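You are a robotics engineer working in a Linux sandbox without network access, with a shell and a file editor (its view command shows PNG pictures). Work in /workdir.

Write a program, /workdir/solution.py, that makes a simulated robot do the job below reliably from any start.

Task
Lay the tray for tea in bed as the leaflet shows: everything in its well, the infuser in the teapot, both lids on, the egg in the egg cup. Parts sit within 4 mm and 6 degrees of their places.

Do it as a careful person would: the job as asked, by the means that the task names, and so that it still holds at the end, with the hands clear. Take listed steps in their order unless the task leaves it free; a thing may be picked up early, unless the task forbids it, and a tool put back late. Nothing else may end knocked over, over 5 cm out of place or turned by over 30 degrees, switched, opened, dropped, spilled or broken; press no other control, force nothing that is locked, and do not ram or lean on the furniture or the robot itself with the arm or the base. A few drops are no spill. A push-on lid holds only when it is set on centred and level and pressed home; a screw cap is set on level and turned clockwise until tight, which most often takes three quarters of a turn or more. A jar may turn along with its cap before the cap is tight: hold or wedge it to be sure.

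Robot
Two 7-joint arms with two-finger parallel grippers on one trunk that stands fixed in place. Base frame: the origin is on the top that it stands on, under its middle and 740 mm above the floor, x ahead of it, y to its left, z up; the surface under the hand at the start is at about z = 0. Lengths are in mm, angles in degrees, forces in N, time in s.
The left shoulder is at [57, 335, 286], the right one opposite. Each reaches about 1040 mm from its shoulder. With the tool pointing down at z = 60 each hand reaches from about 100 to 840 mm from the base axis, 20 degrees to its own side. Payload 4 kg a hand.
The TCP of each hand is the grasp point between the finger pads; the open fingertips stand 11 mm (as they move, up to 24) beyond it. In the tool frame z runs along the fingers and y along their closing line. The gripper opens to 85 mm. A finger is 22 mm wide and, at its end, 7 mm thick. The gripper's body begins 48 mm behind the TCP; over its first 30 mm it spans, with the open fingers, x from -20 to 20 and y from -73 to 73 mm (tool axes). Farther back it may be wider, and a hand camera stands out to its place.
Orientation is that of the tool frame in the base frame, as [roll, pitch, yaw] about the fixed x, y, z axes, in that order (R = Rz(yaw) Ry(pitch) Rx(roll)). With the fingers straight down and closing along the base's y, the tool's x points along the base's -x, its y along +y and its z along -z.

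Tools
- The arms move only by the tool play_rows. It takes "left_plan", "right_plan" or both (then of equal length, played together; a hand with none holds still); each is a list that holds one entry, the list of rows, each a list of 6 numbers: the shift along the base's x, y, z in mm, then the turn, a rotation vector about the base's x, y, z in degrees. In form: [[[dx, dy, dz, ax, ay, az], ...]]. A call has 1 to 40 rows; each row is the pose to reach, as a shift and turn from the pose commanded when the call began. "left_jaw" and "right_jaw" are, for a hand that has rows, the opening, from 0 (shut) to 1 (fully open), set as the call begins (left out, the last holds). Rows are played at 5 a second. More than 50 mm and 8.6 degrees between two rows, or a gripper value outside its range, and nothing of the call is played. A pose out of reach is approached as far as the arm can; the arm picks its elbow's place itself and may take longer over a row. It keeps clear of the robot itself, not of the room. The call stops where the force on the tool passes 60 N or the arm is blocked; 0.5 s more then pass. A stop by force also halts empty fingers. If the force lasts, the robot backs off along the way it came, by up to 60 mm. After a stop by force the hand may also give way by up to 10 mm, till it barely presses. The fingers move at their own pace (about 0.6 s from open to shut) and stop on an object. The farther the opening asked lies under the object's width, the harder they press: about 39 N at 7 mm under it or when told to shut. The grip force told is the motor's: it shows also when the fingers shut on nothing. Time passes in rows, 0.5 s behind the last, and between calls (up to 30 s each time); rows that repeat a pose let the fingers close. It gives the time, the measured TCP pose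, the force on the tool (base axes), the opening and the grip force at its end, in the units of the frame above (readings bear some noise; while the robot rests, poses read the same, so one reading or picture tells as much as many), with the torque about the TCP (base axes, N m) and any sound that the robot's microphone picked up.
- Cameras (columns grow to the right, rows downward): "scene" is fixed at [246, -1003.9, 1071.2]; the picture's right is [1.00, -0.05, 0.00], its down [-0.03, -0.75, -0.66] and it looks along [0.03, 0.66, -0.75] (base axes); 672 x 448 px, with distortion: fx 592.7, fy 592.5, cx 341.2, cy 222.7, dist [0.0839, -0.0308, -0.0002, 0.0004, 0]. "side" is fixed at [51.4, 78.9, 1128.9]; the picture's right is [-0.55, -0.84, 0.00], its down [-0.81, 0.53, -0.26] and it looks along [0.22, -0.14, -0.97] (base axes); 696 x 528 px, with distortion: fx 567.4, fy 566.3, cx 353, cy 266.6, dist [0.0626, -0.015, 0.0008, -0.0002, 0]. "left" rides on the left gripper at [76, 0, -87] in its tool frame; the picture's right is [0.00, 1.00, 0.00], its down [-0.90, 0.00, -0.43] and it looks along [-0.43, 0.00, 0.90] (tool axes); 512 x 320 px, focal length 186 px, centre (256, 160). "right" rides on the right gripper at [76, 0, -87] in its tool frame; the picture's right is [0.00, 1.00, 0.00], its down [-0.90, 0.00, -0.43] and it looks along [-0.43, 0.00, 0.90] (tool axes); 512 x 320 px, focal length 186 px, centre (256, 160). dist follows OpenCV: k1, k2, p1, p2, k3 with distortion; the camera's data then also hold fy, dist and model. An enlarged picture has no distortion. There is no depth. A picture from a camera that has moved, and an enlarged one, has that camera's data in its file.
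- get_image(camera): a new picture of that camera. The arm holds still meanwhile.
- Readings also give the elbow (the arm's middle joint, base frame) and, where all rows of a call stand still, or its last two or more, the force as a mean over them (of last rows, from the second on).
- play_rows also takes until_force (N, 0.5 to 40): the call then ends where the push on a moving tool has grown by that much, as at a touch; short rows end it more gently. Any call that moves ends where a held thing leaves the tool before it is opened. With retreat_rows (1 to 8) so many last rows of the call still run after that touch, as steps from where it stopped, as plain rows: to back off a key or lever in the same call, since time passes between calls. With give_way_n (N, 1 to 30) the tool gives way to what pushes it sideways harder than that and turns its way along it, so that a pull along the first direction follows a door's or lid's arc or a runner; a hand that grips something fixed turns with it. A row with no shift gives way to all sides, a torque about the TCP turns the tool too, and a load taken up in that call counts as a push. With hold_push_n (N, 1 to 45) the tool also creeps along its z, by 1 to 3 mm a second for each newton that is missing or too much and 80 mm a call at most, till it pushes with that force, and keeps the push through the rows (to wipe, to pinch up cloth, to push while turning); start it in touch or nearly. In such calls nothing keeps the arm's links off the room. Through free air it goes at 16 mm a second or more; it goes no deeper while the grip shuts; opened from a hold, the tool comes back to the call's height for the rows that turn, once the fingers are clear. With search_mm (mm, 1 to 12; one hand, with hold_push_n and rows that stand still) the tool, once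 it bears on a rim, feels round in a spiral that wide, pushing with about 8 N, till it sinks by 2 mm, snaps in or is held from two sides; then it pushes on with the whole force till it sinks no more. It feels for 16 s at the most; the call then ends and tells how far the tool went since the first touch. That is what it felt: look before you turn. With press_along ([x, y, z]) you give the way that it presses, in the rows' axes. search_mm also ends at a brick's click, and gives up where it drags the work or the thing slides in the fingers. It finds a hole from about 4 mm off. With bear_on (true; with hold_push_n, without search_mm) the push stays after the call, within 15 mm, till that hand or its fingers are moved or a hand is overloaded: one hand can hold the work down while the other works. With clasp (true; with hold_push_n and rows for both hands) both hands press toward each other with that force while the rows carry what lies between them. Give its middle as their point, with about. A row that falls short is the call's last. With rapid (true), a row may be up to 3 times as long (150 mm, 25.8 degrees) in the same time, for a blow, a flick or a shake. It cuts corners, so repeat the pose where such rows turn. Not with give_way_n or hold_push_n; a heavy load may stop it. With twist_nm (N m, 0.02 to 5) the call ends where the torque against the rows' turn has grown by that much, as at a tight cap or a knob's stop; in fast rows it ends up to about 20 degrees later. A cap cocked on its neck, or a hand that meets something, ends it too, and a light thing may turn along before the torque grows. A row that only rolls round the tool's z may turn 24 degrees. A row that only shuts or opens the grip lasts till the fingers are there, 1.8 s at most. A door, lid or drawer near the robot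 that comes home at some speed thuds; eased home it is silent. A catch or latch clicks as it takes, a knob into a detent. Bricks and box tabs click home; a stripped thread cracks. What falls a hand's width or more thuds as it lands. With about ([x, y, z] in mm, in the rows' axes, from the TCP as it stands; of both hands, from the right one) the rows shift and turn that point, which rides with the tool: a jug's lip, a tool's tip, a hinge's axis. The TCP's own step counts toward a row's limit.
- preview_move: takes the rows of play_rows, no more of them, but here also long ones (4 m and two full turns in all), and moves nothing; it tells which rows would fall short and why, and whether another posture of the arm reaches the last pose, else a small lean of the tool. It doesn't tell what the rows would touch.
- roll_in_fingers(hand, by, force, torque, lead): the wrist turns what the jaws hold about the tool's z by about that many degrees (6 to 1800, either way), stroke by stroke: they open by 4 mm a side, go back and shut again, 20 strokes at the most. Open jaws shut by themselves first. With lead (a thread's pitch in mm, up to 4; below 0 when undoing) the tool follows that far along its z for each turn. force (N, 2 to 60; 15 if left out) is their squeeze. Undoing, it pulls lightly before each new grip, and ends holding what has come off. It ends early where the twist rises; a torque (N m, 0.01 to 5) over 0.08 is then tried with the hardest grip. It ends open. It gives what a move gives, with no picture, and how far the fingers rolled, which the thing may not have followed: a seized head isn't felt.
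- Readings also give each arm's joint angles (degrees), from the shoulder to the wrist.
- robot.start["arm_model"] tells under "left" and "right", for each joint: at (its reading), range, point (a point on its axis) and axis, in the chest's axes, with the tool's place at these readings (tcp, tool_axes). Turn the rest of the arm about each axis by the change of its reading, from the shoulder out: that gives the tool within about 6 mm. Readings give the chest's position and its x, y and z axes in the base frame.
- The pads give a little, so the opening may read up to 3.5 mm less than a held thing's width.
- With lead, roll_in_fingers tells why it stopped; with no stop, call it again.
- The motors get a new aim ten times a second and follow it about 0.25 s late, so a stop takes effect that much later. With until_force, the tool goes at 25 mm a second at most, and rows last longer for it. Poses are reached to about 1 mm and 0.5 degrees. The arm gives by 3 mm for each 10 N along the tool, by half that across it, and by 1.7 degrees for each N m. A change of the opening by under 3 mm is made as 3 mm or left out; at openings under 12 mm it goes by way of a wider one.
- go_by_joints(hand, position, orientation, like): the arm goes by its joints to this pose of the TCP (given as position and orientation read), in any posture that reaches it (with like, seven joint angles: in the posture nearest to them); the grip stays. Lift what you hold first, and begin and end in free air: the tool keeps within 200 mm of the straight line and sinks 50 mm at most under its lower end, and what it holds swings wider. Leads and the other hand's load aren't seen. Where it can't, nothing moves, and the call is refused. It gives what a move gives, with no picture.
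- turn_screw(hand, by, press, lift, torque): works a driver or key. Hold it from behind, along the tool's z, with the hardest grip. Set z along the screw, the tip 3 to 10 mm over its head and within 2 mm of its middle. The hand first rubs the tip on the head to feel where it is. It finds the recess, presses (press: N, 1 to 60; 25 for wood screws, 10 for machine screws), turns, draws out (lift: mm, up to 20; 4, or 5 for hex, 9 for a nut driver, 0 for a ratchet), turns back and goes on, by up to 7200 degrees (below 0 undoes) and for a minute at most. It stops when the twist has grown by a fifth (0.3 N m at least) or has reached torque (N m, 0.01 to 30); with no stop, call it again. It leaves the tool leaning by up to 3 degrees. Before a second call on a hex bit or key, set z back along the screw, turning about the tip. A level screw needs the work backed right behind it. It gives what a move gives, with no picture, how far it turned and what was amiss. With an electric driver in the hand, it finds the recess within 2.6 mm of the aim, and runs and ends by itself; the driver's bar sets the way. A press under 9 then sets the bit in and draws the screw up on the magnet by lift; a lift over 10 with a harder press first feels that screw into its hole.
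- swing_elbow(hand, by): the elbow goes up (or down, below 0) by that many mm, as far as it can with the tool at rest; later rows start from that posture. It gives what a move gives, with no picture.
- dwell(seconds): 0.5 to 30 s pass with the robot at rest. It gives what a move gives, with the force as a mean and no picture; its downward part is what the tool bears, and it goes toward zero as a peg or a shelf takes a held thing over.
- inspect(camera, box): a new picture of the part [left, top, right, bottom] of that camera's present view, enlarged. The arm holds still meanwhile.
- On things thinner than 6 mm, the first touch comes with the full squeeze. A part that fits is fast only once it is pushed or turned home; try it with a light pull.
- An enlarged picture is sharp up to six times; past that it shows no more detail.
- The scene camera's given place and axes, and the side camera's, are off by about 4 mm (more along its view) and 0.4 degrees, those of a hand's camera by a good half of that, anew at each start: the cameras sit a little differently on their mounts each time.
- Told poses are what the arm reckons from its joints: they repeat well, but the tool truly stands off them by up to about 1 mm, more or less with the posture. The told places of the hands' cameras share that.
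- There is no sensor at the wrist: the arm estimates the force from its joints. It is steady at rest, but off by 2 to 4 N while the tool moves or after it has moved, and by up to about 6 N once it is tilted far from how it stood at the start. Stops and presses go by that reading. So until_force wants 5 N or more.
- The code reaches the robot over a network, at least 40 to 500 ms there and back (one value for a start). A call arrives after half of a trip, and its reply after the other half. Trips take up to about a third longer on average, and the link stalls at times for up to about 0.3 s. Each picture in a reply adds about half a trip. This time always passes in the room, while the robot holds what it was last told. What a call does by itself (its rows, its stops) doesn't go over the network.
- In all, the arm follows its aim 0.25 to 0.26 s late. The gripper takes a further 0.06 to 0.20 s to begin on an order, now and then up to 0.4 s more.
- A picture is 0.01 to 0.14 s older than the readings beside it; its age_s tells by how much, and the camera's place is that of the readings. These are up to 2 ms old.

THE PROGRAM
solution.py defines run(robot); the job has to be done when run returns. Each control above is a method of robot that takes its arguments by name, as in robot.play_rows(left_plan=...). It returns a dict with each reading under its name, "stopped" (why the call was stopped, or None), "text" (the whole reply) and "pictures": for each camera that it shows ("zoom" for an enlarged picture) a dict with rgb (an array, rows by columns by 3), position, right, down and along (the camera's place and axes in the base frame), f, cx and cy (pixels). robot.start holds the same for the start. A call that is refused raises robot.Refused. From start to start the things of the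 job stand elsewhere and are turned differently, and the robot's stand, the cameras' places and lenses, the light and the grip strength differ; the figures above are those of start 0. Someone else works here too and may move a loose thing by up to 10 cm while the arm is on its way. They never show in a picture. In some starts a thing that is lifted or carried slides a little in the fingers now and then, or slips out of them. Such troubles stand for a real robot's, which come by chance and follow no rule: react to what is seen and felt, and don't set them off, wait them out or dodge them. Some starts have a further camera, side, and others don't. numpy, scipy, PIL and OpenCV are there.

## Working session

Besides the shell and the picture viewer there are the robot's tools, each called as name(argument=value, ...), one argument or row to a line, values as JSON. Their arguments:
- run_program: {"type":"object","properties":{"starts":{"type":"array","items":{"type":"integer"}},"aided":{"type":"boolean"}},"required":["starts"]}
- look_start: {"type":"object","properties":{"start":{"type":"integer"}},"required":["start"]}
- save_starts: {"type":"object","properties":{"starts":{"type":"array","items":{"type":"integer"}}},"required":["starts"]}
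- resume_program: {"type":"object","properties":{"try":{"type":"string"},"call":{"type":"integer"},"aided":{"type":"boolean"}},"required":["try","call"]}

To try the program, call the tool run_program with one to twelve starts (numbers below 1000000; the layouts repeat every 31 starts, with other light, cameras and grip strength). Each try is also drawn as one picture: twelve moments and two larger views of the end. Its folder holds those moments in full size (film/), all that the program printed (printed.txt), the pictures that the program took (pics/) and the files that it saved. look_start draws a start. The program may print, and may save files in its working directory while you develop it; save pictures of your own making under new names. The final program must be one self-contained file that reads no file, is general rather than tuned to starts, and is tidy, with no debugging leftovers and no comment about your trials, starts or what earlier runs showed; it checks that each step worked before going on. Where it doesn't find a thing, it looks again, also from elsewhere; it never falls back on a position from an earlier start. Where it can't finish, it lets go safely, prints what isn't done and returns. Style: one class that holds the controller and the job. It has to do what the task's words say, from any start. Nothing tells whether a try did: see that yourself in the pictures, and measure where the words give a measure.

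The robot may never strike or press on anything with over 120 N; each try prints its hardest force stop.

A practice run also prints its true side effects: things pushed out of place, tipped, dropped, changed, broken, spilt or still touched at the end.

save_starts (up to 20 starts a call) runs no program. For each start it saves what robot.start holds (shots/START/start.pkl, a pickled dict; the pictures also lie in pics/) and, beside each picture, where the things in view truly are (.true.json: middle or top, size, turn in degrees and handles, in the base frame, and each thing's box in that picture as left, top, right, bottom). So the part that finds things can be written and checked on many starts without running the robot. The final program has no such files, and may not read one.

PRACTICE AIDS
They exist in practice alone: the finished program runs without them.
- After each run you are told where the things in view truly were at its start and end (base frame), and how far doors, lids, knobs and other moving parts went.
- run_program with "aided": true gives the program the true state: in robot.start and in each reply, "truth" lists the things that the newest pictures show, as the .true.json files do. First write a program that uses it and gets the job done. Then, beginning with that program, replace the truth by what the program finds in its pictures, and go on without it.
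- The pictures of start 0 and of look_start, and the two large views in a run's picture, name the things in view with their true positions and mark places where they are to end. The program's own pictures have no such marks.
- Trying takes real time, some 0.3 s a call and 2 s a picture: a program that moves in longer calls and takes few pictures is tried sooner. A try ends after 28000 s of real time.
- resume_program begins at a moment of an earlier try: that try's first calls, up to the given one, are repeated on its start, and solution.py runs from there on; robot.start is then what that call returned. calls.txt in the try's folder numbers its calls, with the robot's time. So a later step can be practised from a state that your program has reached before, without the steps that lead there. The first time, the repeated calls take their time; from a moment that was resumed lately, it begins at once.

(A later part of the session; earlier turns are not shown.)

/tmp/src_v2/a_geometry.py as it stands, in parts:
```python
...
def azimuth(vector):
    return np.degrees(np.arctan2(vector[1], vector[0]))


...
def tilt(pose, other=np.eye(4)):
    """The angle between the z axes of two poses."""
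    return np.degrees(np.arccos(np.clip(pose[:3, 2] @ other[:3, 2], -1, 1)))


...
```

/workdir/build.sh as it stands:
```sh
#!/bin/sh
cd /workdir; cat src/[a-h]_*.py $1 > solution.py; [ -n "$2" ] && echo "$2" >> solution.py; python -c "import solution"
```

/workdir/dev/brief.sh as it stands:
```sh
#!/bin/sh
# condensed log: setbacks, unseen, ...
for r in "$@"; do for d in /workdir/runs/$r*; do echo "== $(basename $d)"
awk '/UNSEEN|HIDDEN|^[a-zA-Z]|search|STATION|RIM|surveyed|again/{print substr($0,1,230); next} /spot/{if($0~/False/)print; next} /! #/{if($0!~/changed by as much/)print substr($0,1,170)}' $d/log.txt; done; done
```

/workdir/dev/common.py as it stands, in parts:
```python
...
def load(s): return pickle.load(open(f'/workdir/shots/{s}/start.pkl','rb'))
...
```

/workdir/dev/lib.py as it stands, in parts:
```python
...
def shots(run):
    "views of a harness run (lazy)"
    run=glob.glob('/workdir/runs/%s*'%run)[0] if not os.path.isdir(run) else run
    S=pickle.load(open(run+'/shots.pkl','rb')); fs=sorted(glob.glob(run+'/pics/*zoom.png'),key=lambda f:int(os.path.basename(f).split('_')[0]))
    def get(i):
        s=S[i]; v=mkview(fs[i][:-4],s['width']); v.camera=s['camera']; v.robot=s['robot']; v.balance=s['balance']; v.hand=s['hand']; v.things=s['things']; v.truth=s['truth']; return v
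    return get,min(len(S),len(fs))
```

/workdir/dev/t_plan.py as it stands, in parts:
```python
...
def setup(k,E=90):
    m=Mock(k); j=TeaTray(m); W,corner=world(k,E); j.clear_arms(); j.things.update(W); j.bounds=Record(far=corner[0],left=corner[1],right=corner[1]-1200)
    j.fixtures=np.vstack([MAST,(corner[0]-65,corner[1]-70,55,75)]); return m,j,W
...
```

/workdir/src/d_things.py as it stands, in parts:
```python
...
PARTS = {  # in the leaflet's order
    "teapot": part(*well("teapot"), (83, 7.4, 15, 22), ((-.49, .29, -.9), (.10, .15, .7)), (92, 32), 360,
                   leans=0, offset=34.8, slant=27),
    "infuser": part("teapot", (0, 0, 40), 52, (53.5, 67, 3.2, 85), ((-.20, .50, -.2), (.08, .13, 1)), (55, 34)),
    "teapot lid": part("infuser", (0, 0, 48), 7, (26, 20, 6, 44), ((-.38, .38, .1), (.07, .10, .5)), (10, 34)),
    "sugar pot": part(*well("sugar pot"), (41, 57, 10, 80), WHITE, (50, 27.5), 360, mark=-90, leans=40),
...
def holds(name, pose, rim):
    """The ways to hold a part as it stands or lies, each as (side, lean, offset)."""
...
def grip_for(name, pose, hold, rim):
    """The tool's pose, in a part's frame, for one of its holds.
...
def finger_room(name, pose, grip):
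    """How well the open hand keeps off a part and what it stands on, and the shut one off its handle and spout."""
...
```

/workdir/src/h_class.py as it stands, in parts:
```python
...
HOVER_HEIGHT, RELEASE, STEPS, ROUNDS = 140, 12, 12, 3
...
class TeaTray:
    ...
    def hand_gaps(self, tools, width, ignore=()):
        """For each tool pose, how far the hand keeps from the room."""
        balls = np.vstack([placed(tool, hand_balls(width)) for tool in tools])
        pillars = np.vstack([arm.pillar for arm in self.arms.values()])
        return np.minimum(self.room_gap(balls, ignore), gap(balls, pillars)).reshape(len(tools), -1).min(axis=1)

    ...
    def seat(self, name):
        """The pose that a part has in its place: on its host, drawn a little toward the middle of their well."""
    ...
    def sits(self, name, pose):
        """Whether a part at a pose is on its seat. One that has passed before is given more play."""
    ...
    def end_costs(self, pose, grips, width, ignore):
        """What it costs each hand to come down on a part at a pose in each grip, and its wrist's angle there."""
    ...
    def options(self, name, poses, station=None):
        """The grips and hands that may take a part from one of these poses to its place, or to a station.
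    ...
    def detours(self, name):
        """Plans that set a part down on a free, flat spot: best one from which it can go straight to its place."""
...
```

```bash
cd /workdir && cat src/e_vision.py src/f_finding.py
```

```text
# ------------------------------------------------------------------ vision

TAPS = 24


def project(view, points):
    """Where points show in a view, in pixels from the first pixel's centre, and how deep."""
    own = to_own(view.camera, points)
    depth = np.maximum(own[..., 2], 1.0)
    return view.f * own[..., :2] / depth[..., None] + view.centre, depth


def in_picture(view, pixels, border=2):
    return np.all((pixels >= border) & (pixels <= np.array(view.image.shape[1::-1]) - 1 - border), axis=-1)


def sample(image, pixels):
    """The image at these pixels, an array of any shape with two columns."""
    flat = np.float32(pixels).reshape(-1, pixels.shape[-2], 2)
    rows = [cv2.remap(image, flat[first:first + 30000], None, cv2.INTER_LINEAR, borderMode=cv2.BORDER_REPLICATE)
            for first in range(0, len(flat), 30000)]
    return np.concatenate(rows).reshape(pixels.shape[:-1] + image.shape[2:])


def unhidden(view, points, others):
    """Which points neither the robot nor another thing hides in a view."""
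    eye = view.camera[:3, 3]
    free = in_picture(view, project(view, points)[0]) & ~behind_balls(points, eye, view.robot)
    for solid, pose in others:
        if free.any():
            own, own_eye = to_own(pose, points[free]), to_own(pose, eye)
            if behind_balls(own, own_eye, np.r_[solid.middle, solid.size][None]).any():
                free[free] = ~behind(solid, own, own_eye, 0.8)
    return free


def edges_near(solid, pose, view, others, reach, part):
    """The edges that a view shows across the outline of a solid, up to reach to each side.

    For each point of the outline: the strength and place of the edges on its
    normal, and how far it moves along that normal with a step of the pose.
    """
    eye = view.camera[:3, 3]
    lines = outline(solid, to_own(pose, eye), part)
    points, directions = to_base(pose, lines[:, :3]), lines[:, 3:] @ pose[:3, :3].T
    across = np.cross(directions, unit(points - eye))
    keep = unhidden(view, points, others) & (norm(across) > 0.2)
    if not keep.any():
        return None
    points, directions, across = points[keep], directions[keep], unit(across[keep])
    pixels, depth = project(view, points)
    normal = project(view, points + across)[0] - pixels
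    tangent = unit(project(view, points + directions)[0] - pixels)
    pitch = np.median(depth) / view.f
    offsets = np.linspace(-reach, reach, 2 * TAPS + 1)
    strip = sample(view.image, pixels[:, None, None] + normal[:, None, None] * offsets[:, None]
                   + tangent[:, None, None] * np.arange(-2, 3)[:, None, None] * max(0.9, 0.5 / pitch))
    blur = max(0.7 * pitch * TAPS / reach, 0.8)
    level = norm(gaussian_filter1d(strip.mean(axis=1), 2 * blur, axis=1, mode="nearest")) + 25
    slope = norm(gaussian_filter1d(strip.mean(axis=1), blur, axis=1, order=1, mode="nearest")) * blur * 2.5
    skew = norm(gaussian_filter1d(strip[:, 3:].mean(axis=1) - strip[:, :2].mean(axis=1), blur, axis=1, mode="nearest"))
    contrast = np.maximum(slope - 0.4 * skew, 0) / level
    left, mid, right = slope[:, :-2], slope[:, 1:-1], slope[:, 2:]
    peak = (mid > left) & (mid >= right)
    strength = np.pad(peak * contrast[:, 1:-1] / (contrast[:, 1:-1] + 0.05), ((0, 0), (1, 1)))
    fraction = np.pad(peak * (right - left) / np.maximum(4 * mid - 2 * left - 2 * right, 1e-6), ((0, 0), (1, 1)))
    lever = np.radians(np.cross(points - to_base(pose, solid.middle), across))
    return Record(strength=strength, place=offsets + fraction * reach / TAPS, motion=np.c_[across, lever],
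                  pitch=np.full(len(points), pitch), points=points)


def gather(solid, pose, views, others, reach, part="all"):
    found = [edges for view in views if (edges := edges_near(solid, pose, view, others, reach, part))]
    return Record(**{key: np.concatenate([vars(edges)[key] for edges in found])
                     for key in vars(found[0])}) if found else None


def nearest_edges(edges, step, slack):
    """For each point of the outline after a step: how well its best edge backs it, and where that lies."""
    miss = (edges.place - (edges.motion @ step)[:, None]) / np.hypot(slack, 0.6 * edges.pitch)[:, None]
    backing = edges.strength * np.exp(-0.5 * miss ** 2)
    best = np.arange(len(miss)), backing.argmax(axis=1)
    return backing[best], edges.place[best]


def best_step(edges, reach, spread, origin):
    """Searches, by ever narrower draws, for the step that lays the outline on the most edges."""
    random = np.random.default_rng(0)
    width = reach / 14 + 0.5 * np.median(edges.pitch)
    offsets = np.linspace(-reach, reach, 2 * TAPS + 1)
    backing = np.zeros((len(edges.place), 2 * TAPS + 3), np.float32)
    for lag in range(-8, 9):
        spill = np.roll(np.pad(edges.strength, ((0, 0), (9, 9))), lag, axis=1)[:, 8:-8]
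        backing = np.maximum(backing, spill * np.exp(-0.5 * (lag * (offsets[1] - offsets[0]) / width) ** 2))
    backing[:, [0, -1]] = 0
    rows = random.permutation(len(backing))[:400]
    motion = edges.motion[rows]
    stiffness = motion.T @ motion / len(rows)
    mean, cover = np.zeros(6), np.linalg.inv(np.diag(spread ** -2.0) + stiffness * (3.5 / reach) ** 2)
    for count in (1500, 600, 400, 400, 300, 300):
        steps = np.vstack([mean, mean + random.standard_normal((count, 6)) @ np.linalg.cholesky(cover).T])
        taps = np.int32(np.clip(steps @ motion.T * TAPS / reach + TAPS + 1.5, 0, 2 * TAPS + 2))
        score = backing[rows, taps].mean(axis=1) - 0.004 * np.sum(((steps - origin) / spread) ** 2, axis=1)
        elite = steps[np.argsort(-score)[:24]]
        mean = elite[0]
        cover = (elite - mean).T @ (elite - mean) / len(elite) + 0.05 * cover
    return mean


def fit(solid, guess, views, others, reach, spread, part="all"):
    """Lays the outline of a solid on the edges in the views, starting from a guess.

    It looks reach mm to each side; spread is how far the guess may be off along
    and about each axis. The result holds the pose, the score (0 to 1: how much
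    of the outline is backed by edges) and the weight of the evidence.
    """
    pose, spread, searching = guess, np.array(spread, float), True
    for _ in range(6):
        edges = gather(solid, pose, views, others, reach, part)
        if edges is None or len(edges.place) < 15:
            return Record(pose=guess, score=0.0, count=0, weight=np.zeros((6, 6)))
        about = to_base(pose, solid.middle)
        origin = step_between(pose, guess, about)
        step = best_step(edges, reach, spread, origin) if searching else np.zeros(6)
        for slack in np.array([1, .7, .5, .5]) * (reach / 10 if searching else 0.3):
            backing, place = nearest_edges(edges, step, slack)
            trust = backing / (0.15 + 0.3 * edges.pitch) ** 2 * min(1, 25 / len(place))
            weight = (edges.motion.T * trust) @ edges.motion
            step = np.linalg.solve(weight + np.diag(spread ** -2.0),
                                   edges.motion.T @ (trust * place) + origin / spread ** 2)
        pose = nudged(pose, step, about)
        if not searching:
            break
        finest = 1.2 + 2 * edges.pitch.max()
        searching, reach = reach > 1.5 * finest, max(reach / 2.2, finest)
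    return Record(pose=pose, score=nearest_edges(edges, step, 0.3)[0].mean(), count=len(place), weight=weight)


# ----------------------------------------------------------------- finding

WHOLE_TOP = (-100, -800, 780, 680)
LOOSE, SNUG = (5, 5, 4, 10, 10, 6), (1.5, 1.5, 1, 1, 1, 2)
SEEN, PLAIN = 0.33, 0.42
EGG_LIES_AT = 98


def chroma(view, colours):
    """Log red/green, log blue/green and log green, against the tray's in the same camera."""
    return np.log(colours + 4) @ np.float32([[1, 0, 0], [-1, -1, 1], [0, 1, 0]]) - np.float32(view.balance)


def likeness(chromas, colour):
    return np.exp(-0.25 * np.sum(((chromas - colour[0]) / colour[1]) ** 2, axis=-1))


def top_view(views, z, area, cell, others, measure):
    """The mean over the views of a measure, on the level plane at a height.

    Rows run along x and columns along y, over an area (x0, y0, x1, y1). Views
    from straight above count most; where none sees the plane, the mean is 0.
    """
    axes = [np.arange(area[axis], area[axis + 2], cell) for axis in (0, 1)]
    grid = np.stack(np.meshgrid(*axes, [z], indexing="ij"), axis=-1)[:, :, 0].astype(float)
    total, weights = 0, np.full(grid.shape[:2] + (1,), 0.02, np.float32)
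    for view in views:
        coarse = cv2.resize(grid, None, fx=cell / 12, fy=cell / 12)
        points = coarse.reshape(-1, 3)
        weight = unit(view.camera[:3, 3] - points)[:, 2] ** 6 * unhidden(view, points, others)
        weight = cv2.erode(np.float32(weight).reshape(coarse.shape[:2]), np.ones((3, 3)))
        weight = cv2.resize(weight, grid.shape[1::-1])[..., None]
        to_picture = np.array([[view.f, 0, view.centre[0]], [0, view.f, view.centre[1]], [0, 0, 1]]) \
            @ view.camera[:3, :3].T @ np.c_[Y * cell, X * cell, grid[0, 0] - view.camera[:3, 3]]
        picture = cv2.warpPerspective(view.image, to_picture, grid.shape[1::-1], borderMode=cv2.BORDER_REPLICATE,
                                      flags=cv2.INTER_LINEAR | cv2.WARP_INVERSE_MAP)
        total, weights = total + weight * measure(view, picture), weights + weight
    return np.float32(total / weights), grid


def edge_field(picture):
    """Edge strength times the cosine and sine of twice the edge's angle."""
    picture = cv2.GaussianBlur(picture, (0, 0), 0.6)
    along_x, along_y = (cv2.Sobel(picture, -1, *order) / 4 for order in ((0, 1), (1, 0)))
    field = np.stack([np.sum(along_x ** 2 - along_y ** 2, axis=2), np.sum(2 * along_x * along_y, axis=2)], axis=2)
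    size = np.sqrt(norm(field))
    return field / (size * (size + 0.08 * (norm(picture) + 25)) + 1e-6)[..., None]


def response(field, lines, cell):
    """How well an outline (rows of point and direction), laid about each cell, lies on edges."""
    half = int(np.abs(lines[:, :2]).max() / cell) + 4
    span = np.arange(-half, half + 1) * cell
    away = norm(np.stack(np.meshgrid(span, span, indexing="ij"), axis=-1)[:, :, None] - lines[:, :2])
    band = np.exp(-0.5 * (away.min(axis=2) / 1.8) ** 2)
    angle = 2 * np.arctan2(lines[:, 3], -lines[:, 4])[away.argmin(axis=2)]
    return sum(cv2.filter2D(field[..., index], -1, np.float32(band * wave(angle) / band.sum()))
               for index, wave in enumerate((np.cos, np.sin)))


def ring(radius):
    outward = heading(np.arange(0, 360, 2))
    return np.c_[radius * outward, np.cross(UP, outward)]


def find_tray(views):
    """The pose at which the tray's six wells lie best on round edges."""
    field, grid = top_view(views, DECK, WHOLE_TOP, 2, [], lambda view, picture: edge_field(picture))
    rings = [response(field, ring(radius), 2) for _, _, radius in WELLS.values()]
    best = []
    for yaw in np.arange(-180, 180, 2):
        shifts = np.int32(np.round(np.array(list(WELLS.values())) * (1, 1, 0) @ turn(UP * yaw).T / 2))
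        score = sum(np.roll(ring, -shift[:2], axis=(0, 1)) for ring, shift in zip(rings, shifts))
        best.append((score.max(), yaw, grid.reshape(-1, 3)[score.argmax()]))
    _, yaw, place = max(best, key=lambda entry: entry[0])
    return fit(SHAPES["tray"], standing(place * (1, 1, 0), yaw), views, [], 8, (4, 4, .5, .1, .1, 2))


def mount_errors(tray, views):
    """The errors of the hand cameras' mounts and of the tray's pose, from how the views disagree."""
    about, sights = to_base(tray, SHAPES["tray"].middle), []
    for view in views:
        seen = fit(SHAPES["tray"], tray, [view], [], 9, (8, 8, 12, 1.5, 1.5, 1.5))
        if seen.count > 250 and seen.score > 0.45:
            rotation = view.camera[:3, :3]
            lever = np.radians(np.cross(rotation.T, about - view.camera[:3, 3]).T)
            effect = np.block([[rotation, lever], [np.zeros((3, 3)), rotation]])
            noise = np.linalg.inv(seen.weight + 1e-3 * np.eye(6)) + (effect * np.repeat([.1, .002], 3)) @ effect.T
            model = np.hstack([np.eye(6)] + [-effect * (view.hand == hand) for hand in HANDS])
            sights.append((model, np.linalg.inv(noise), step_between(tray, seen.pose, about), view.hand))
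    prior = np.diag(np.r_[20, 20, .3, .05, .05, 5, np.tile([2, 2, 4, .25, .25, .25], 2)] ** -2.0)
    expected = np.r_[step_between(tray, standing(tray[:3, 3] * (1, 1, 0), azimuth(tray[:, 0])), about), np.zeros(12)]
    trust = np.ones(len(sights))
    for _ in range(5):
        errors = np.linalg.solve(prior + sum(t * m.T @ w @ m for t, (m, w, _, _) in zip(trust, sights)),
                                 prior @ expected + sum(t * m.T @ w @ s for t, (m, w, s, _) in zip(trust, sights)))
        trust = np.array([1 / (1 + (s - m @ errors) @ w @ (s - m @ errors) / 20) for m, w, s, _ in sights])
    return Record(tray=nudged(tray, errors[:6], about), hands=[hand for *_, hand in sights],
                  mounts={hand: frame(step[:3], turn(step[3:])) for hand, step in zip(HANDS, errors[6:].reshape(2, 6))})


def deck_chroma(tray, views):
    """The chroma that these views give the tray's bamboo."""
    points = np.array(list(product(range(-160, 161, 10), range(-100, 101, 10), [DECK])))
    points = to_base(tray, points[core_distance(SHAPES["tray"], points) < 0.5])
    colours = [sample(view.image, project(view, points)[0])[unhidden(view, points, [])] for view in views]
    return chroma(Record(balance=0), np.median(np.vstack(colours), axis=0))


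def best_rectangle(inside, grid, size, yaws):
    """Where a rectangle is best filled by high values and bordered by low ones."""
    cell = grid[1, 0, 0] - grid[0, 0, 0]
    span = np.arange(-int(norm(size) / 2 / cell) - 5, int(norm(size) / 2 / cell) + 6) * cell
    offsets = np.stack(np.meshgrid(span, span, [0], indexing="ij"), axis=-1)[:, :, 0]
    best = []
    for yaw in yaws:
        beyond = np.max(np.abs(offsets @ turn(UP * yaw))[..., :2] - size / 2, axis=-1)
        kernel = np.clip(-beyond / cell, -1, 1) * (np.abs(beyond) < 25)
        score = cv2.filter2D(inside, -1, np.float32(kernel), borderType=cv2.BORDER_CONSTANT)
        best.append((score.max(), yaw, grid.reshape(-1, 3)[score.argmax()]))
    _, yaw, place = max(best, key=lambda entry: entry[0])
    return standing(place, yaw)


def find_table_and_leaflet(tray, views):
    """The middle of the table's top, and the leaflet that faces the robot from behind the tray."""
    bare, grid = top_view(views, 0, WHOLE_TOP, 4, [], lambda view, picture: np.where(
        likeness(chroma(view, picture), TABLE_COLOUR) > 0.3, 1, -1)[..., None])
    table = best_rectangle(bare[..., 0], grid, TABLE_SIZE, [0])[:2, 3]
    beyond_tray = (grid[..., 0] > tray[0, 3] + 110) & np.all(np.abs(grid[..., :2] - table) < TABLE_SIZE / 2, axis=-1)
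    guess = best_rectangle(-bare[..., 0] * beyond_tray, grid, np.array([420, 193]), range(-120, -59, 3))
    return table, fit(SHAPES["leaflet"], guess, views, [], 20, (10, 10, .5, .1, .1, 3))


def colour_match(name, pose, views, others):
    """How well the pictures show a part's colour within its outline, from 0 to 1."""
    matches = [np.zeros(1)]
    for view in views:
        points = outline(SHAPES[name], to_own(pose, view.camera[:3, 3]), "body")[:, :3]
        points = to_base(pose, points + 0.2 * (points.mean(axis=0) - points))
        colours = sample(view.image, project(view, points)[0])[unhidden(view, points, others)]
        matches.append(likeness(chroma(view, colours), LOOKS[name].colour))
    return np.concatenate(matches).mean()


def turned_to_fit(name, pose, views, others):
    """The pose, turned about the part's axis till its handle or posts lie on edges."""
    def backing(yaw):
        edges = gather(SHAPES[name], pose @ standing((0, 0, 0), yaw), views, others, 6, "tubes")
        return 0 if edges is None else nearest_edges(edges, np.zeros(6), 1.3)[0].sum() / (len(edges.place) + 20)
    return pose @ standing((0, 0, 0), max(range(-LOOKS[name].period // 2, LOOKS[name].period // 2, 4), key=backing))


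def measure(name, guess, views, others, reach=10, spread=LOOSE):
    """Fits a part near a guess; its merit tells how well both outline and colour agree."""
    solid = SHAPES[name]
    seen = fit(solid, guess, views, others, reach, spread, "body")
    seen.colour = colour_match(name, seen.pose, views, others)
    seen.merit = seen.score * min(1, 0.2 + 1.6 * seen.colour)
    return seen


def strokes(strip):
    """What stands out of an unrolled strip at the size of a pen stroke."""
    return cv2.GaussianBlur(strip, (0, 0), 1.0) - cv2.GaussianBlur(strip, (0, 0), 3.5)


@lru_cache(maxsize=None)
def lettering():
    """The word on the sugar pot's wall, unrolled in half degrees and half millimetres."""
    strip = np.zeros((31, 720), np.float32)
    for letter, first, last in zip("SUGAR", (453, 482, 518, 555, 592), (479, 515, 553, 591, 629)):
        glyph = cv2.putText(np.zeros((120, 120), np.uint8), letter, (10, 100), cv2.FONT_HERSHEY_TRIPLEX, 3, 1, 6)
        x, y, width, height = cv2.boundingRect(glyph)
        strip[6:24, first:last] = cv2.resize(np.float32(glyph[y:y + height, x:x + width]), (last - first, 18),
                                             interpolation=cv2.INTER_AREA)
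    return strokes(strip)


def read_label(pose, view, others):
    """The sugar pot's pose, turned so that its word lies where a view shows it; and how well it does."""
    outward, word = heading(np.arange(0, 360, 0.5)), lettering()
    points = to_base(pose, 29.1 * outward + np.linspace(33, 18, 31)[:, None, None] * UP)
    sight = unit(to_own(pose, view.camera[:3, 3]) - 29 * outward - 25 * UP)
    shown = (np.sum(sight * outward, axis=1) > 0.2) & unhidden(view, points[15], others)
    ink = -strokes(np.log(sample(view.image, project(view, points)[0]).sum(axis=2) + 12)) * shown
    shifts = (np.arange(720) + np.arange(720)[:, None]) % 720
    power = np.sum(word ** 2, axis=0)
    match = (word.T @ ink)[np.arange(720), shifts].sum(axis=1) / np.sqrt(
        (shown[shifts] @ power + 0.1 * power.sum()) * (np.sum(ink ** 2, axis=0)[shifts] @ (power > 1e-4) + 0.2))
    return pose @ standing((0, 0, 0), match.argmax() / 2), match.max()


def with_turn(name, pose, views, others):
    """The pose of a part whose body is found, with its turn measured; and whether the views show that."""
    solid = SHAPES[name]
    if name == "sugar pot":
        turned, match = max((read_label(pose, view, others) for view in views), key=lambda reading: reading[1])
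        return (turned, True) if match > 0.42 else (pose, False)
    if name == "egg":
        if norm(views[0].camera[:3, 3] - views[-1].camera[:3, 3]) < 120:
            return pose, False
        middle = middle_of(name, pose)
        guesses = [pose, nudged(pose, np.r_[0, 0, 0, 180 * pose[:3, 0]], middle)]
        if abs(tilt(pose) - 90) < 40:
            guesses = [shifted(on_its_side(name, azimuth(guess[:, 2])), middle) for guess in guesses]
        seen = max((fit(solid, guess, views, others, 6, (3, 3, 3, 8, 8, 12)) for guess in guesses),
                   key=lambda each: each.score)
        return seen.pose, seen.score > 0.55
    if not len(solid.balls):
        return pose, True
    for searching in (False, True):
        guess = turned_to_fit(name, pose, views, others) if searching else pose
        seen = fit(solid, guess, views, others, 6, (1, 1, 1, 2, 2, 5))
        edges = gather(solid, seen.pose, views, others, 3, "tubes")
        if edges and len(edges.place) > 15 and nearest_edges(edges, np.zeros(6), 0.5)[0].mean() > 0.4:
            return seen.pose, True
    return pose, False


def nearest_views(views, point, count=3):
    """The views that show a point most nearly from above."""
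    showing = [view for view in views if in_picture(view, project(view, point)[0], 0)]
    return sorted(showing, key=lambda view: -unit(view.camera[:3, 3] - point)[2])[:count]


def on_its_side(name, side):
    """A part lying with its middle at the origin and its top toward an azimuth."""
    slope = EGG_LIES_AT if name == "egg" else 90
    return frame(rotation=turn(heading(side + 90) * slope)) @ frame(-SHAPES[name].middle)


def sightings(name, views, area, others, lying):
    """The likeliest places of a standing or lying part within an area, each fitted."""
    height, radius = LOOKS[name].rim
    if lying:
        poses = [on_its_side(name, side) for side in range(0, 360, 15)]
        lines = [outline(SHAPES[name], to_own(pose, 2000 * UP), "body") for pose in poses]
        lines = [np.c_[to_base(pose, each[:, :3]), each[:, 3:] @ pose[:3, :3].T] for pose, each in zip(poses, lines)]
        height = -foot(name, poses[0])
    else:
        poses, lines = [frame(-UP * height)], [ring(radius)]
    maps, grid = top_view(views, height + 4, area, 2, others, lambda view, picture: np.dstack(
        [edge_field(picture), likeness(chroma(view, picture), LOOKS[name].colour)]))
    colour = cv2.blur(maps[..., 2], (int(0.7 * radius),) * 2)
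    responses = np.array([response(maps, each, 2) for each in lines])
    score = (responses.max(axis=0) + 0.1) * (0.1 + np.minimum(colour, 0.6))
    peaks = np.argwhere((score == maximum_filter(score, 9)) & (score > 0.03))
    found = []
    for peak in sorted(map(tuple, peaks), key=lambda peak: -score[peak])[:5]:
        near, best = nearest_views(views, grid[peak]), responses[:, peak[0], peak[1]].argmax()
        guesses = [shifted(poses[index], grid[peak]) for index in {best, (best + len(poses) // 2) % len(poses)}]
        rise = support(name, guesses[0], others) - 4
        if near and 6 < rise < 25:
            ray = near[0].camera[:3, 3] - grid[peak]
            guesses += [shifted(guess, ray * rise / ray[2]) for guess in guesses]
        reach, spread = (12, (6, 6, 4, 8, 8, 12)) if lying else (10, LOOSE)
        found += [measure(name, guess, near, others, reach, spread) for guess in guesses]
    return found


def overlap(name, pose, rival, rival_pose):
    """Whether two things would stand in each other."""
    if rival not in LOOKS:
        return distance(SHAPES[rival], rival_pose, np.r_[middle_of(name, pose), 0][None])[0] < 6
    return ({name, rival} != {"egg", "egg ring"} and norm((middle_of(name, pose) - middle_of(rival, rival_pose))[:2])
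            < 0.7 * (LOOKS[name].rim[1] + LOOKS[rival].rim[1]))


def find_parts(names, views, area, known, refuted, tipped):
    """The poses of those parts that the views show, apart from each other and from the known things.

    Refuted are pairs of a name and a pose at which it proved not to be. The
    egg may also lie on its side; with tipped, any part may.
    """
    others = [(SHAPES[name], pose) for name, pose in known.items()]
    offers = [(seen, name) for name in names for lying in (False, True) if not lying or tipped or name == "egg"
              for seen in sightings(name, views, area, others, lying)
              if seen.merit > SEEN + 0.1 * (lying or name == "egg")]
    found = {}
    for seen, name in sorted(offers, key=lambda offer: -offer[0].merit):
        if name not in found and not any(
                overlap(name, seen.pose, rival, pose) for rival, pose in {**known, **found}.items()) and not any(
                rival == name and norm((pose - seen.pose)[:3, 3]) < 5 and seen.merit < 0.5 for rival, pose in refuted):
            found[name] = seen.pose
    return found
```

```bash
cd /workdir && dev/brief.sh 025 | uniq -c | cut -c5-220
```

```text
  1 == 025_start2
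  1    70 surveyed [736, 584, -616] tray ERR [-0.9  0.6 -0.1] yaw 0.0 ttilt 0 leaflet ERR [-0.9  0.5 -0.1] yaw -0.2  egg ERR [-0.6  0.2  1.9] yaw -0.0 ttilt 0 2 [670.0, 515.0, 53.0]
  1 lay('infuser',): TIPPED
  1   143 #70 p28 search infuser
  1 lay('sugar pot',): the left arm fell short
  2 give_back(False,): there is no clear way to carry it
  1 lay('milk jug',): TIPPED
  1   349 #192 p75 search milk jug
  1 lay('timer',): TIPPED
  1   452 #260 p103 search timer
  1 lay('timer',): no grasp takes it to its place
  1 lay('egg cup',): TIPPED
  1   509 #286 p111 search egg cup
  2 lay('timer',): no grasp takes it to its place
  1 Not done, or not seen to be: timer
  1 end 730.1 cpu 101
  1 TRUE teapot 1.0/1/0, infuser 2.9/-0/0, teapot lid 1.5/-0/0, sugar pot 1.0/0/0, milk jug 0.0/0/0, sugar lid 0.5/0/0, timer 93.7/42/92 BAD, egg cup 1.1/-0/0, egg 1.0/-0/1, cup 0.5/0/0
  1 == 025_start7
  1    74 surveyed [736, 488, -712] tray ERR [-0.3  0.2 -0.1] yaw 0.1 ttilt 0 leaflet ERR [0.  1.9 0.1] yaw 0.3 ttil egg ERR [-0.   0.5  0.4] yaw -0.0 ttilt 0 0 [670.0, 415.0, 53.0]
  1 lay('infuser',): TIPPED
  1   149 #69 p28 search infuser
  1 lay('infuser',): no grasp takes it to its place
  1       ! #94 stopped in row 6 (right hand): the force on the tool passed its limit at 60 N (the reading 
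  1 lay('sugar pot',): the right arm was stopped: stopped in row 6 (right hand): the force on the tool passed its limit at 60 N (the readings are from after the stop); the commanded pose is now the measured one
  2 give_back(False,): there is no clear way to carry it
  1       ! #100 stopped in row 2 (right hand): the arm was blocked; the commanded pose is now the measured 
  1 give_back(True,): the right arm was stopped: stopped in row 2 (right hand): the arm was blocked; the commanded pose is now the measured one
  1         p37 sugar pot UNSEEN s0.14 c0.42 n202 tilt 32.1 [ 337.1 -568.2   14.5] ERR [ 21.6 -13.2  10.7] yaw 7.0 ttilt 0 ?
  1 lay('sugar pot',): the sugar pot isn't where it was
  1   235 #105 p38 search sugar pot
  1 lay('milk jug',): TIPPED
  1   304 #149 p56 search milk jug
  1       ! #187 MOVED sugar lid [395.0, 334.0, 16.0] -> [366.0, 381.0, 16.0] tilt 0
  1         p72 sugar lid UNSEEN s0.13 c0.00 n150 tilt 0.5 [395.3 334.5   0.6] ERR [ 29.4 -46.5   0.1] yaw -0.0 ttilt 0 
  1 lay('sugar lid',): the sugar lid isn't where it was
  1   367 #189 p73 search sugar lid
  1 lay('timer',): TIPPED
  1   428 #229 p90 search timer
  1       spot ['timer'] False lost {'timer'} []
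  1 lay('timer',): no grasp takes it to its place
  1 lay('egg cup',): the left arm fell short
  1   560 #273 p107 search egg cup
  1 lay('infuser',): no grasp takes it to its place
  1 lay('timer',): no grasp takes it to its place
  1 lay('infuser',): no grasp takes it to its place
  1 lay('timer',): no grasp takes it to its place
  1 Not done, or not seen to be: infuser, teapot lid, timer
  1 end 916.8 cpu 379
  1 TRUE teapot 1.0/0/0, infuser 371.0/0/17 BAD, teapot lid 497.3/0/0 BAD, sugar pot 1.4/1/0, milk jug 0.0/0/0, sugar lid 1.1/-0/0, timer 469.6/4/90 BAD, egg cup 0.5/-0/0, egg 1.0/0/0, cup 0.5/0/0
```

```bash
cd /workdir && cat > dev/t_lie.py <<'E'
import os; os.environ['LIB']='1'
exec(open('/workdir/dev/t_plan.py').read())
def state(run,k,i):
    S=pickle.load(open(glob.glob('/workdir/runs/%s*'%run)[0]+'/shots.pkl','rb')); s=S[i]
    m,j,W=setup(k); j.things=dict(s['things']); j.bounds=s['bounds']
    for n in PARTS:
        if j.sits(n,j.things[n]): j.laid.add(n); j.cleared.append(W[n][:3,3])
    return m,j,W,s
E
cat > /tmp/t1.py <<'E'
exec(open('/workdir/dev/t_lie.py').read())
for run,k,i,n in (('025_start2',2,-1,'timer'),('025_start7',7,-1,'timer'),('025_start7',7,-1,'infuser')):
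    m,j,W,s=state(run,k,i); p=j.things[n]; print(n,p,tilt(p),s['truth'][NAMES[n]])
    grips={h:grip_for(n,p,h,None) for h in holds(n,p,None)}
    rooms={h:finger_room(n,p,g) for h,g in grips.items() if abs((p@g)[2,1])<.52 and (p@g)[2,2]<-.4}
    print(len(grips),len(rooms),sorted([(round(r,1),h) for h,r in rooms.items()])[::-1][:12])
    t=time.time(); o=j.options(n,[p]); print(len(o),time.time()-t)
E
python /tmp/t1.py
```

```text
timer [[  0.15   0.21  -0.97 269.45]
 [  0.43   0.87   0.26 180.8 ]
 [  0.89  -0.45   0.04  21.47]
 [  0.     0.     0.     1.  ]] 87.85352093283697 {'name': 'red sand timer', 'centre': [233.0, 190.0, 23.0], 'size': [32.0, 31.0, 78.0], 'yaw': 72.0, 'tilt': 92, 'foot_top_z': [-1.0, 46.0]}
336 70 [(np.float64(5.5), (180, 90, 0)), (np.float64(5.5), (0, -90, 0)), (np.float64(4.9), (180, 75, 0)), (np.float64(4.9), (0, -75, 0)), (np.float64(4.6), (180, 105, 0)), (np.float64(4.6), (0, -105, 0)), (np.float64(4.3), (180, 65, 0)), (np.float64(4.3), (0, -65, 0)), (np.float64(3.7), (180, 55, 0)), (np.float64(3.7), (0, -55, 0)), (np.float64(3.3), (180, 45, 0)), (np.float64(3.3), (0, -45, 0))]
0 0.33922457695007324
timer [[  0.    -0.07   1.   248.19]
 [ -0.09   0.99   0.07 463.87]
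 [ -1.    -0.09  -0.    16.54]
 [  0.     0.     0.     1.  ]] 90.20993924482113 {'name': 'red sand timer', 'centre': [287.0, 467.0, 16.0], 'size': [32.0, 31.0, 78.0], 'yaw': -86.0, 'tilt': 90, 'foot_top_z': [-6.0, 38.0]}
336 70 [(np.float64(4.3), (180, 90, 0)), (np.float64(4.3), (0, -90, 0)), (np.float64(3.4), (180, 105, 0)), (np.float64(3.4), (0, -105, 0)), (np.float64(3.3), (180, 75, 0)), (np.float64(3.3), (0, -75, 0)), (np.float64(2.8), (180, 65, 0)), (np.float64(2.8), (0, -65, 0)), (np.float64(2.2), (180, 55, 0)), (np.float64(2.2), (0, -55, 0)), (np.float64(1.8), (180, 45, 0)), (np.float64(1.8), (0, -45, 0))]
0 0.33197736740112305
infuser [[   0.96   -0.01   -0.29  175.49]
 [  -0.01    1.     -0.07 -365.2 ]
 [   0.29    0.07    0.96    7.78]
 [   0.      0.      0.      1.  ]] 17.046289300466846 {'name': 'steel infuser', 'centre': [167.0, -368.0, 34.0], 'size': [68.0, 66.0, 55.0], 'yaw': -165.0, 'tilt': 17, 'foot_top_z': [-3.0, 70.0]}
168 168 [(np.float64(8.8), (345, 10, 0)), (np.float64(8.8), (345, 0, 0)), (np.float64(8.8), (345, -10, 0)), (np.float64(8.8), (330, 10, 0)), (np.float64(8.8), (330, 0, 0)), (np.float64(8.8), (330, -10, 0)), (np.float64(8.8), (315, 10, 0)), (np.float64(8.8), (315, 0, 0)), (np.float64(8.8), (315, -10, 0)), (np.float64(8.8), (300, 10, 0)), (np.float64(8.8), (300, 0, 0)), (np.float64(8.8), (300, -10, 0))]
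22 0.268784761428833
```

```bash
cd /workdir && cat > /tmp/t1.py <<'E'
exec(open('/workdir/dev/t_lie.py').read())
for run,k,i,n in (('025_start2',2,-1,'timer'),('025_start7',7,-1,'timer'),('025_start7',7,-1,'infuser')):
    m,j,W,s=state(run,k,i); p=j.things[n]; spec=PARTS[n]; print(n,p[:3,3],azimuth(p[:,2]),j.bounds,j.things['tray'][:3,3])
    grips={h:grip_for(n,p,h,None) for h in holds(n,p,None)}
    rooms={h:finger_room(n,p,g) for h,g in grips.items() if abs((p@g)[2,1])<.52 and (p@g)[2,2]<-.4}
    fa={h:grips[h] for h,r in rooms.items() if r>1.5}
    tk=j.end_costs(p,fa,spec.opening,[n]); print(' take',{k:round(v[0]) for k,v in list(tk.items())[:20]})
    print(' gaps',{h:j.hand_gaps([p@g],spec.opening,[n])[0].round() for h,g in list(fa.items())[:20]})
    lv=j.end_costs(j.seat(n),grips,spec.width+RELEASE,[n,*{spec.host}-{'tray'}]); print(' leave',len(lv),sorted({(k[0],k[1][1]) for k in lv}))
    if n=='timer': print([ (k,round(v[0])) for k,v in lv.items() if abs(k[1][1])==35])
    t=time.time(); d=next(j.detours(n),None); print(' detour',d and (d.hand,d.hold,d.station[:3,3]),time.time()-t)
E
python /tmp/t1.py
```

```text
timer [269.45 180.8   21.47] 165.08435401285877 namespace(far=np.float64(736.0), left=np.float64(584.0), right=np.float64(-616.0)) [312.94 -13.93  -0.34]
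 take {}
 gaps {(0, -35, 0): np.float64(-11.0), (0, -45, 0): np.float64(-10.0), (0, -55, 0): np.float64(-10.0), (0, -65, 0): np.float64(-3.0), (0, -75, 0): np.float64(-3.0), (0, -90, 0): np.float64(-3.0), (0, -105, 0): np.float64(-5.0), (180, 45, 0): np.float64(-17.0), (180, 55, 0): np.float64(-12.0), (180, 65, 0): np.float64(-3.0), (180, 75, 0): np.float64(-3.0), (180, 90, 0): np.float64(-3.0), (180, 105, 0): np.float64(-5.0)}
 leave 136 [('left', -75), ('left', -65), ('left', -55), ('left', -45), ('left', -35), ('left', 35), ('left', 45), ('left', 55), ('left', 65), ('left', 75), ('left', 90), ('right', -75), ('right', -65), ('right', -55), ('right', -45), ('right', -35), ('right', 35), ('right', 45), ('right', 55), ('right', 65), ('right', 75), ('right', 90)]
[(('left', (0, -35, 0)), 10), (('left', (0, 35, 0)), 25), (('left', (15, -35, 0)), 11), (('left', (30, -35, 0)), 11), (('left', (45, -35, 0)), 10), (('left', (60, -35, 0)), 12), (('left', (120, -35, 0)), 13), (('left', (135, -35, 0)), 17), (('left', (135, 35, 0)), 23), (('left', (150, -35, 0)), 12), (('left', (150, 35, 0)), 20), (('left', (165, -35, 0)), 11), (('left', (165, 35, 0)), 20), (('left', (180, -35, 0)), 13), (('left', (180, 35, 0)), 21), (('left', (195, 35, 0)), 26), (('left', (210, 35, 0)), 35), (('left', (285, 35, 0)), 36), (('left', (300, 35, 0)), 25), (('left', (315, -35, 0)), 13), (('left', (315, 35, 0)), 22), (('left', (330, -35, 0)), 14), (('left', (330, 35, 0)), 20), (('left', (345, -35, 0)), 10), (('left', (345, 35, 0)), 21), (('right', (0, -35, 0)), 18), (('right', (15, -35, 0)), 15), (('right', (30, -35, 0)), 15), (('right', (45, -35, 0)), 14), (('right', (45, 35, 0)), 26), (('right', (60, -35, 0)), 16), (('right', (90, 35, 0)), 20), (('right', (105, 35, 0)), 17), (('right', (120, -35, 0)),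 16), (('right', (120, 35, 0)), 16), (('right', (135, -35, 0)), 21), (('right', (135, 35, 0)), 17), (('right', (150, -35, 0)), 15), (('right', (150, 35, 0)), 19), (('right', (165, -35, 0)), 15), (('right', (165, 35, 0)), 26), (('right', (180, -35, 0)), 20), (('right', (195, 35, 0)), 41), (('right', (210, 35, 0)), 21), (('right', (225, -35, 0)), 17), (('right', (225, 35, 0)), 18), (('right', (240, 35, 0)), 17), (('right', (255, 35, 0)), 21), (('right', (270, -35, 0)), 16), (('right', (270, 35, 0)), 35), (('right', (285, -35, 0)), 14), (('right', (285, 35, 0)), 21), (('right', (300, -35, 0)), 13), (('right', (300, 35, 0)), 20), (('right', (315, -35, 0)), 15), (('right', (315, 35, 0)), 21), (('right', (330, -35, 0)), 17), (('right', (330, 35, 0)), 26), (('right', (345, -35, 0)), 14), (('right', (345, 35, 0)), 45)]
 detour None 12.805856227874756
timer [248.19 463.87  16.54] 3.877983536512058 namespace(far=np.float64(736.0), left=np.float64(488.0), right=np.float64(-712.0)) [ 313.25 -114.03    0.2 ]
 take {}
 gaps {(0, -45, 0): np.float64(-58.0), (0, -55, 0): np.float64(-58.0), (0, -65, 0): np.float64(-57.0), (0, -75, 0): np.float64(-56.0), (0, -90, 0): np.float64(-54.0), (0, -105, 0): np.float64(-53.0), (180, 45, 0): np.float64(-58.0), (180, 55, 0): np.float64(-58.0), (180, 65, 0): np.float64(-57.0), (180, 75, 0): np.float64(-56.0), (180, 90, 0): np.float64(-54.0), (180, 105, 0): np.float64(-53.0)}
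 leave 164 [('left', -75), ('left', -65), ('left', -55), ('left', -45), ('left', -35), ('left', 35), ('left', 45), ('left', 55), ('left', 65), ('left', 75), ('left', 90), ('right', -75), ('right', -65), ('right', -55), ('right', -45), ('right', -35), ('right', 35), ('right', 45), ('right', 55), ('right', 65), ('right', 75), ('right', 90)]
[(('left', (0, 35, 0)), 42), (('left', (45, 35, 0)), 54), (('left', (60, -35, 0)), 20), (('left', (60, 35, 0)), 31), (('left', (75, 35, 0)), 25), (('left', (90, 35, 0)), 20), (('left', (105, -35, 0)), 17), (('left', (105, 35, 0)), 18), (('left', (120, -35, 0)), 12), (('left', (120, 35, 0)), 17), (('left', (135, -35, 0)), 12), (('left', (135, 35, 0)), 17), (('left', (150, -35, 0)), 12), (('left', (150, 35, 0)), 19), (('left', (165, -35, 0)), 12), (('left', (165, 35, 0)), 29), (('left', (180, -35, 0)), 12), (('left', (195, -35, 0)), 12), (('left', (210, -35, 0)), 13), (('left', (225, -35, 0)), 28), (('left', (240, -35, 0)), 15), (('left', (240, 35, 0)), 35), (('left', (255, -35, 0)), 27), (('left', (255, 35, 0)), 21), (('left', (270, -35, 0)), 14), (('left', (270, 35, 0)), 19), (('left', (285, -35, 0)), 19), (('left', (285, 35, 0)), 17), (('left', (300, -35, 0)), 12), (('left', (300, 35, 0)), 18), (('left', (315, -35, 0)), 12), (('left', (315, 35, 0)), 19), (('left', (330, -35, 0)), 13), (('left', (330, 35, 0)), 21), (('left', (345, -35, 0)), 16), (('left', (345, 35, 0)), 26), (('right', (0, -35, 0)), 13), (('right', (0, 35, 0)), 37), (('right', (15, -35, 0)), 12), (('right', (15, 35, 0)), 21), (('right', (30, -35, 0)), 12), (('right', (30, 35, 0)), 18), (('right', (45, -35, 0)), 12), (('right', (45, 35, 0)), 20), (('right', (60, -35, 0)), 13), (('right', (60, 35, 0)), 20), (('right', (75, 35, 0)), 22), (('right', (90, 35, 0)), 21), (('right',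 (105, -35, 0)), 20), (('right', (105, 35, 0)), 25), (('right', (120, 35, 0)), 40), (('right', (165, 35, 0)), 55), (('right', (180, -35, 0)), 20), (('right', (180, 35, 0)), 29), (('right', (195, -35, 0)), 13), (('right', (195, 35, 0)), 22), (('right', (210, -35, 0)), 13), (('right', (210, 35, 0)), 19), (('right', (225, -35, 0)), 28), (('right', (225, 35, 0)), 18), (('right', (240, -35, 0)), 14), (('right', (240, 35, 0)), 17), (('right', (255, -35, 0)), 27), (('right', (255, 35, 0)), 18), (('right', (270, -35, 0)), 13), (('right', (270, 35, 0)), 20), (('right', (285, -35, 0)), 18), (('right', (285, 35, 0)), 27), (('right', (300, -35, 0)), 12), (('right', (315, -35, 0)), 12), (('right', (330, -35, 0)), 12), (('right', (345, -35, 0)), 13)]
 detour None 51.86992073059082
infuser [ 175.49 -365.2     7.78] -167.0136086080726 namespace(far=np.float64(736.0), left=np.float64(488.0), right=np.float64(-712.0)) [ 313.25 -114.03    0.2 ]
 take {('left', (30, -30, 0)): 31}
 gaps {(0, -30, 0): np.float64(20.0), (0, -20, 0): np.float64(2.0), (0, -10, 0): np.float64(-14.0), (0, 0, 0): np.float64(-38.0), (0, 10, 0): np.float64(-49.0), (0, 20, 0): np.float64(-49.0), (0, 30, 0): np.float64(-54.0), (15, -30, 0): np.float64(17.0), (15, -20, 0): np.float64(2.0), (15, -10, 0): np.float64(-16.0), (15, 0, 0): np.float64(-38.0), (15, 10, 0): np.float64(-40.0), (15, 20, 0): np.float64(-44.0), (15, 30, 0): np.float64(-53.0), (30, -30, 0): np.float64(13.0), (30, -20, 0): np.float64(3.0), (30, -10, 0): np.float64(-25.0), (30, 0, 0): np.float64(-38.0), (30, 10, 0): np.float64(-41.0), (30, 20, 0): np.float64(-49.0)}
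 leave 310 [('left', -30), ('left', -20), ('left', -10), ('left', 0), ('left', 10), ('left', 20), ('left', 30), ('right', -30), ('right', -20), ('right', -10), ('right', 0), ('right', 10), ('right', 20), ('right', 30)]
 detour None 58.051395416259766
```

```bash
cd /workdir && ./build.sh dev/harness.py
```

```text
(no output)
```

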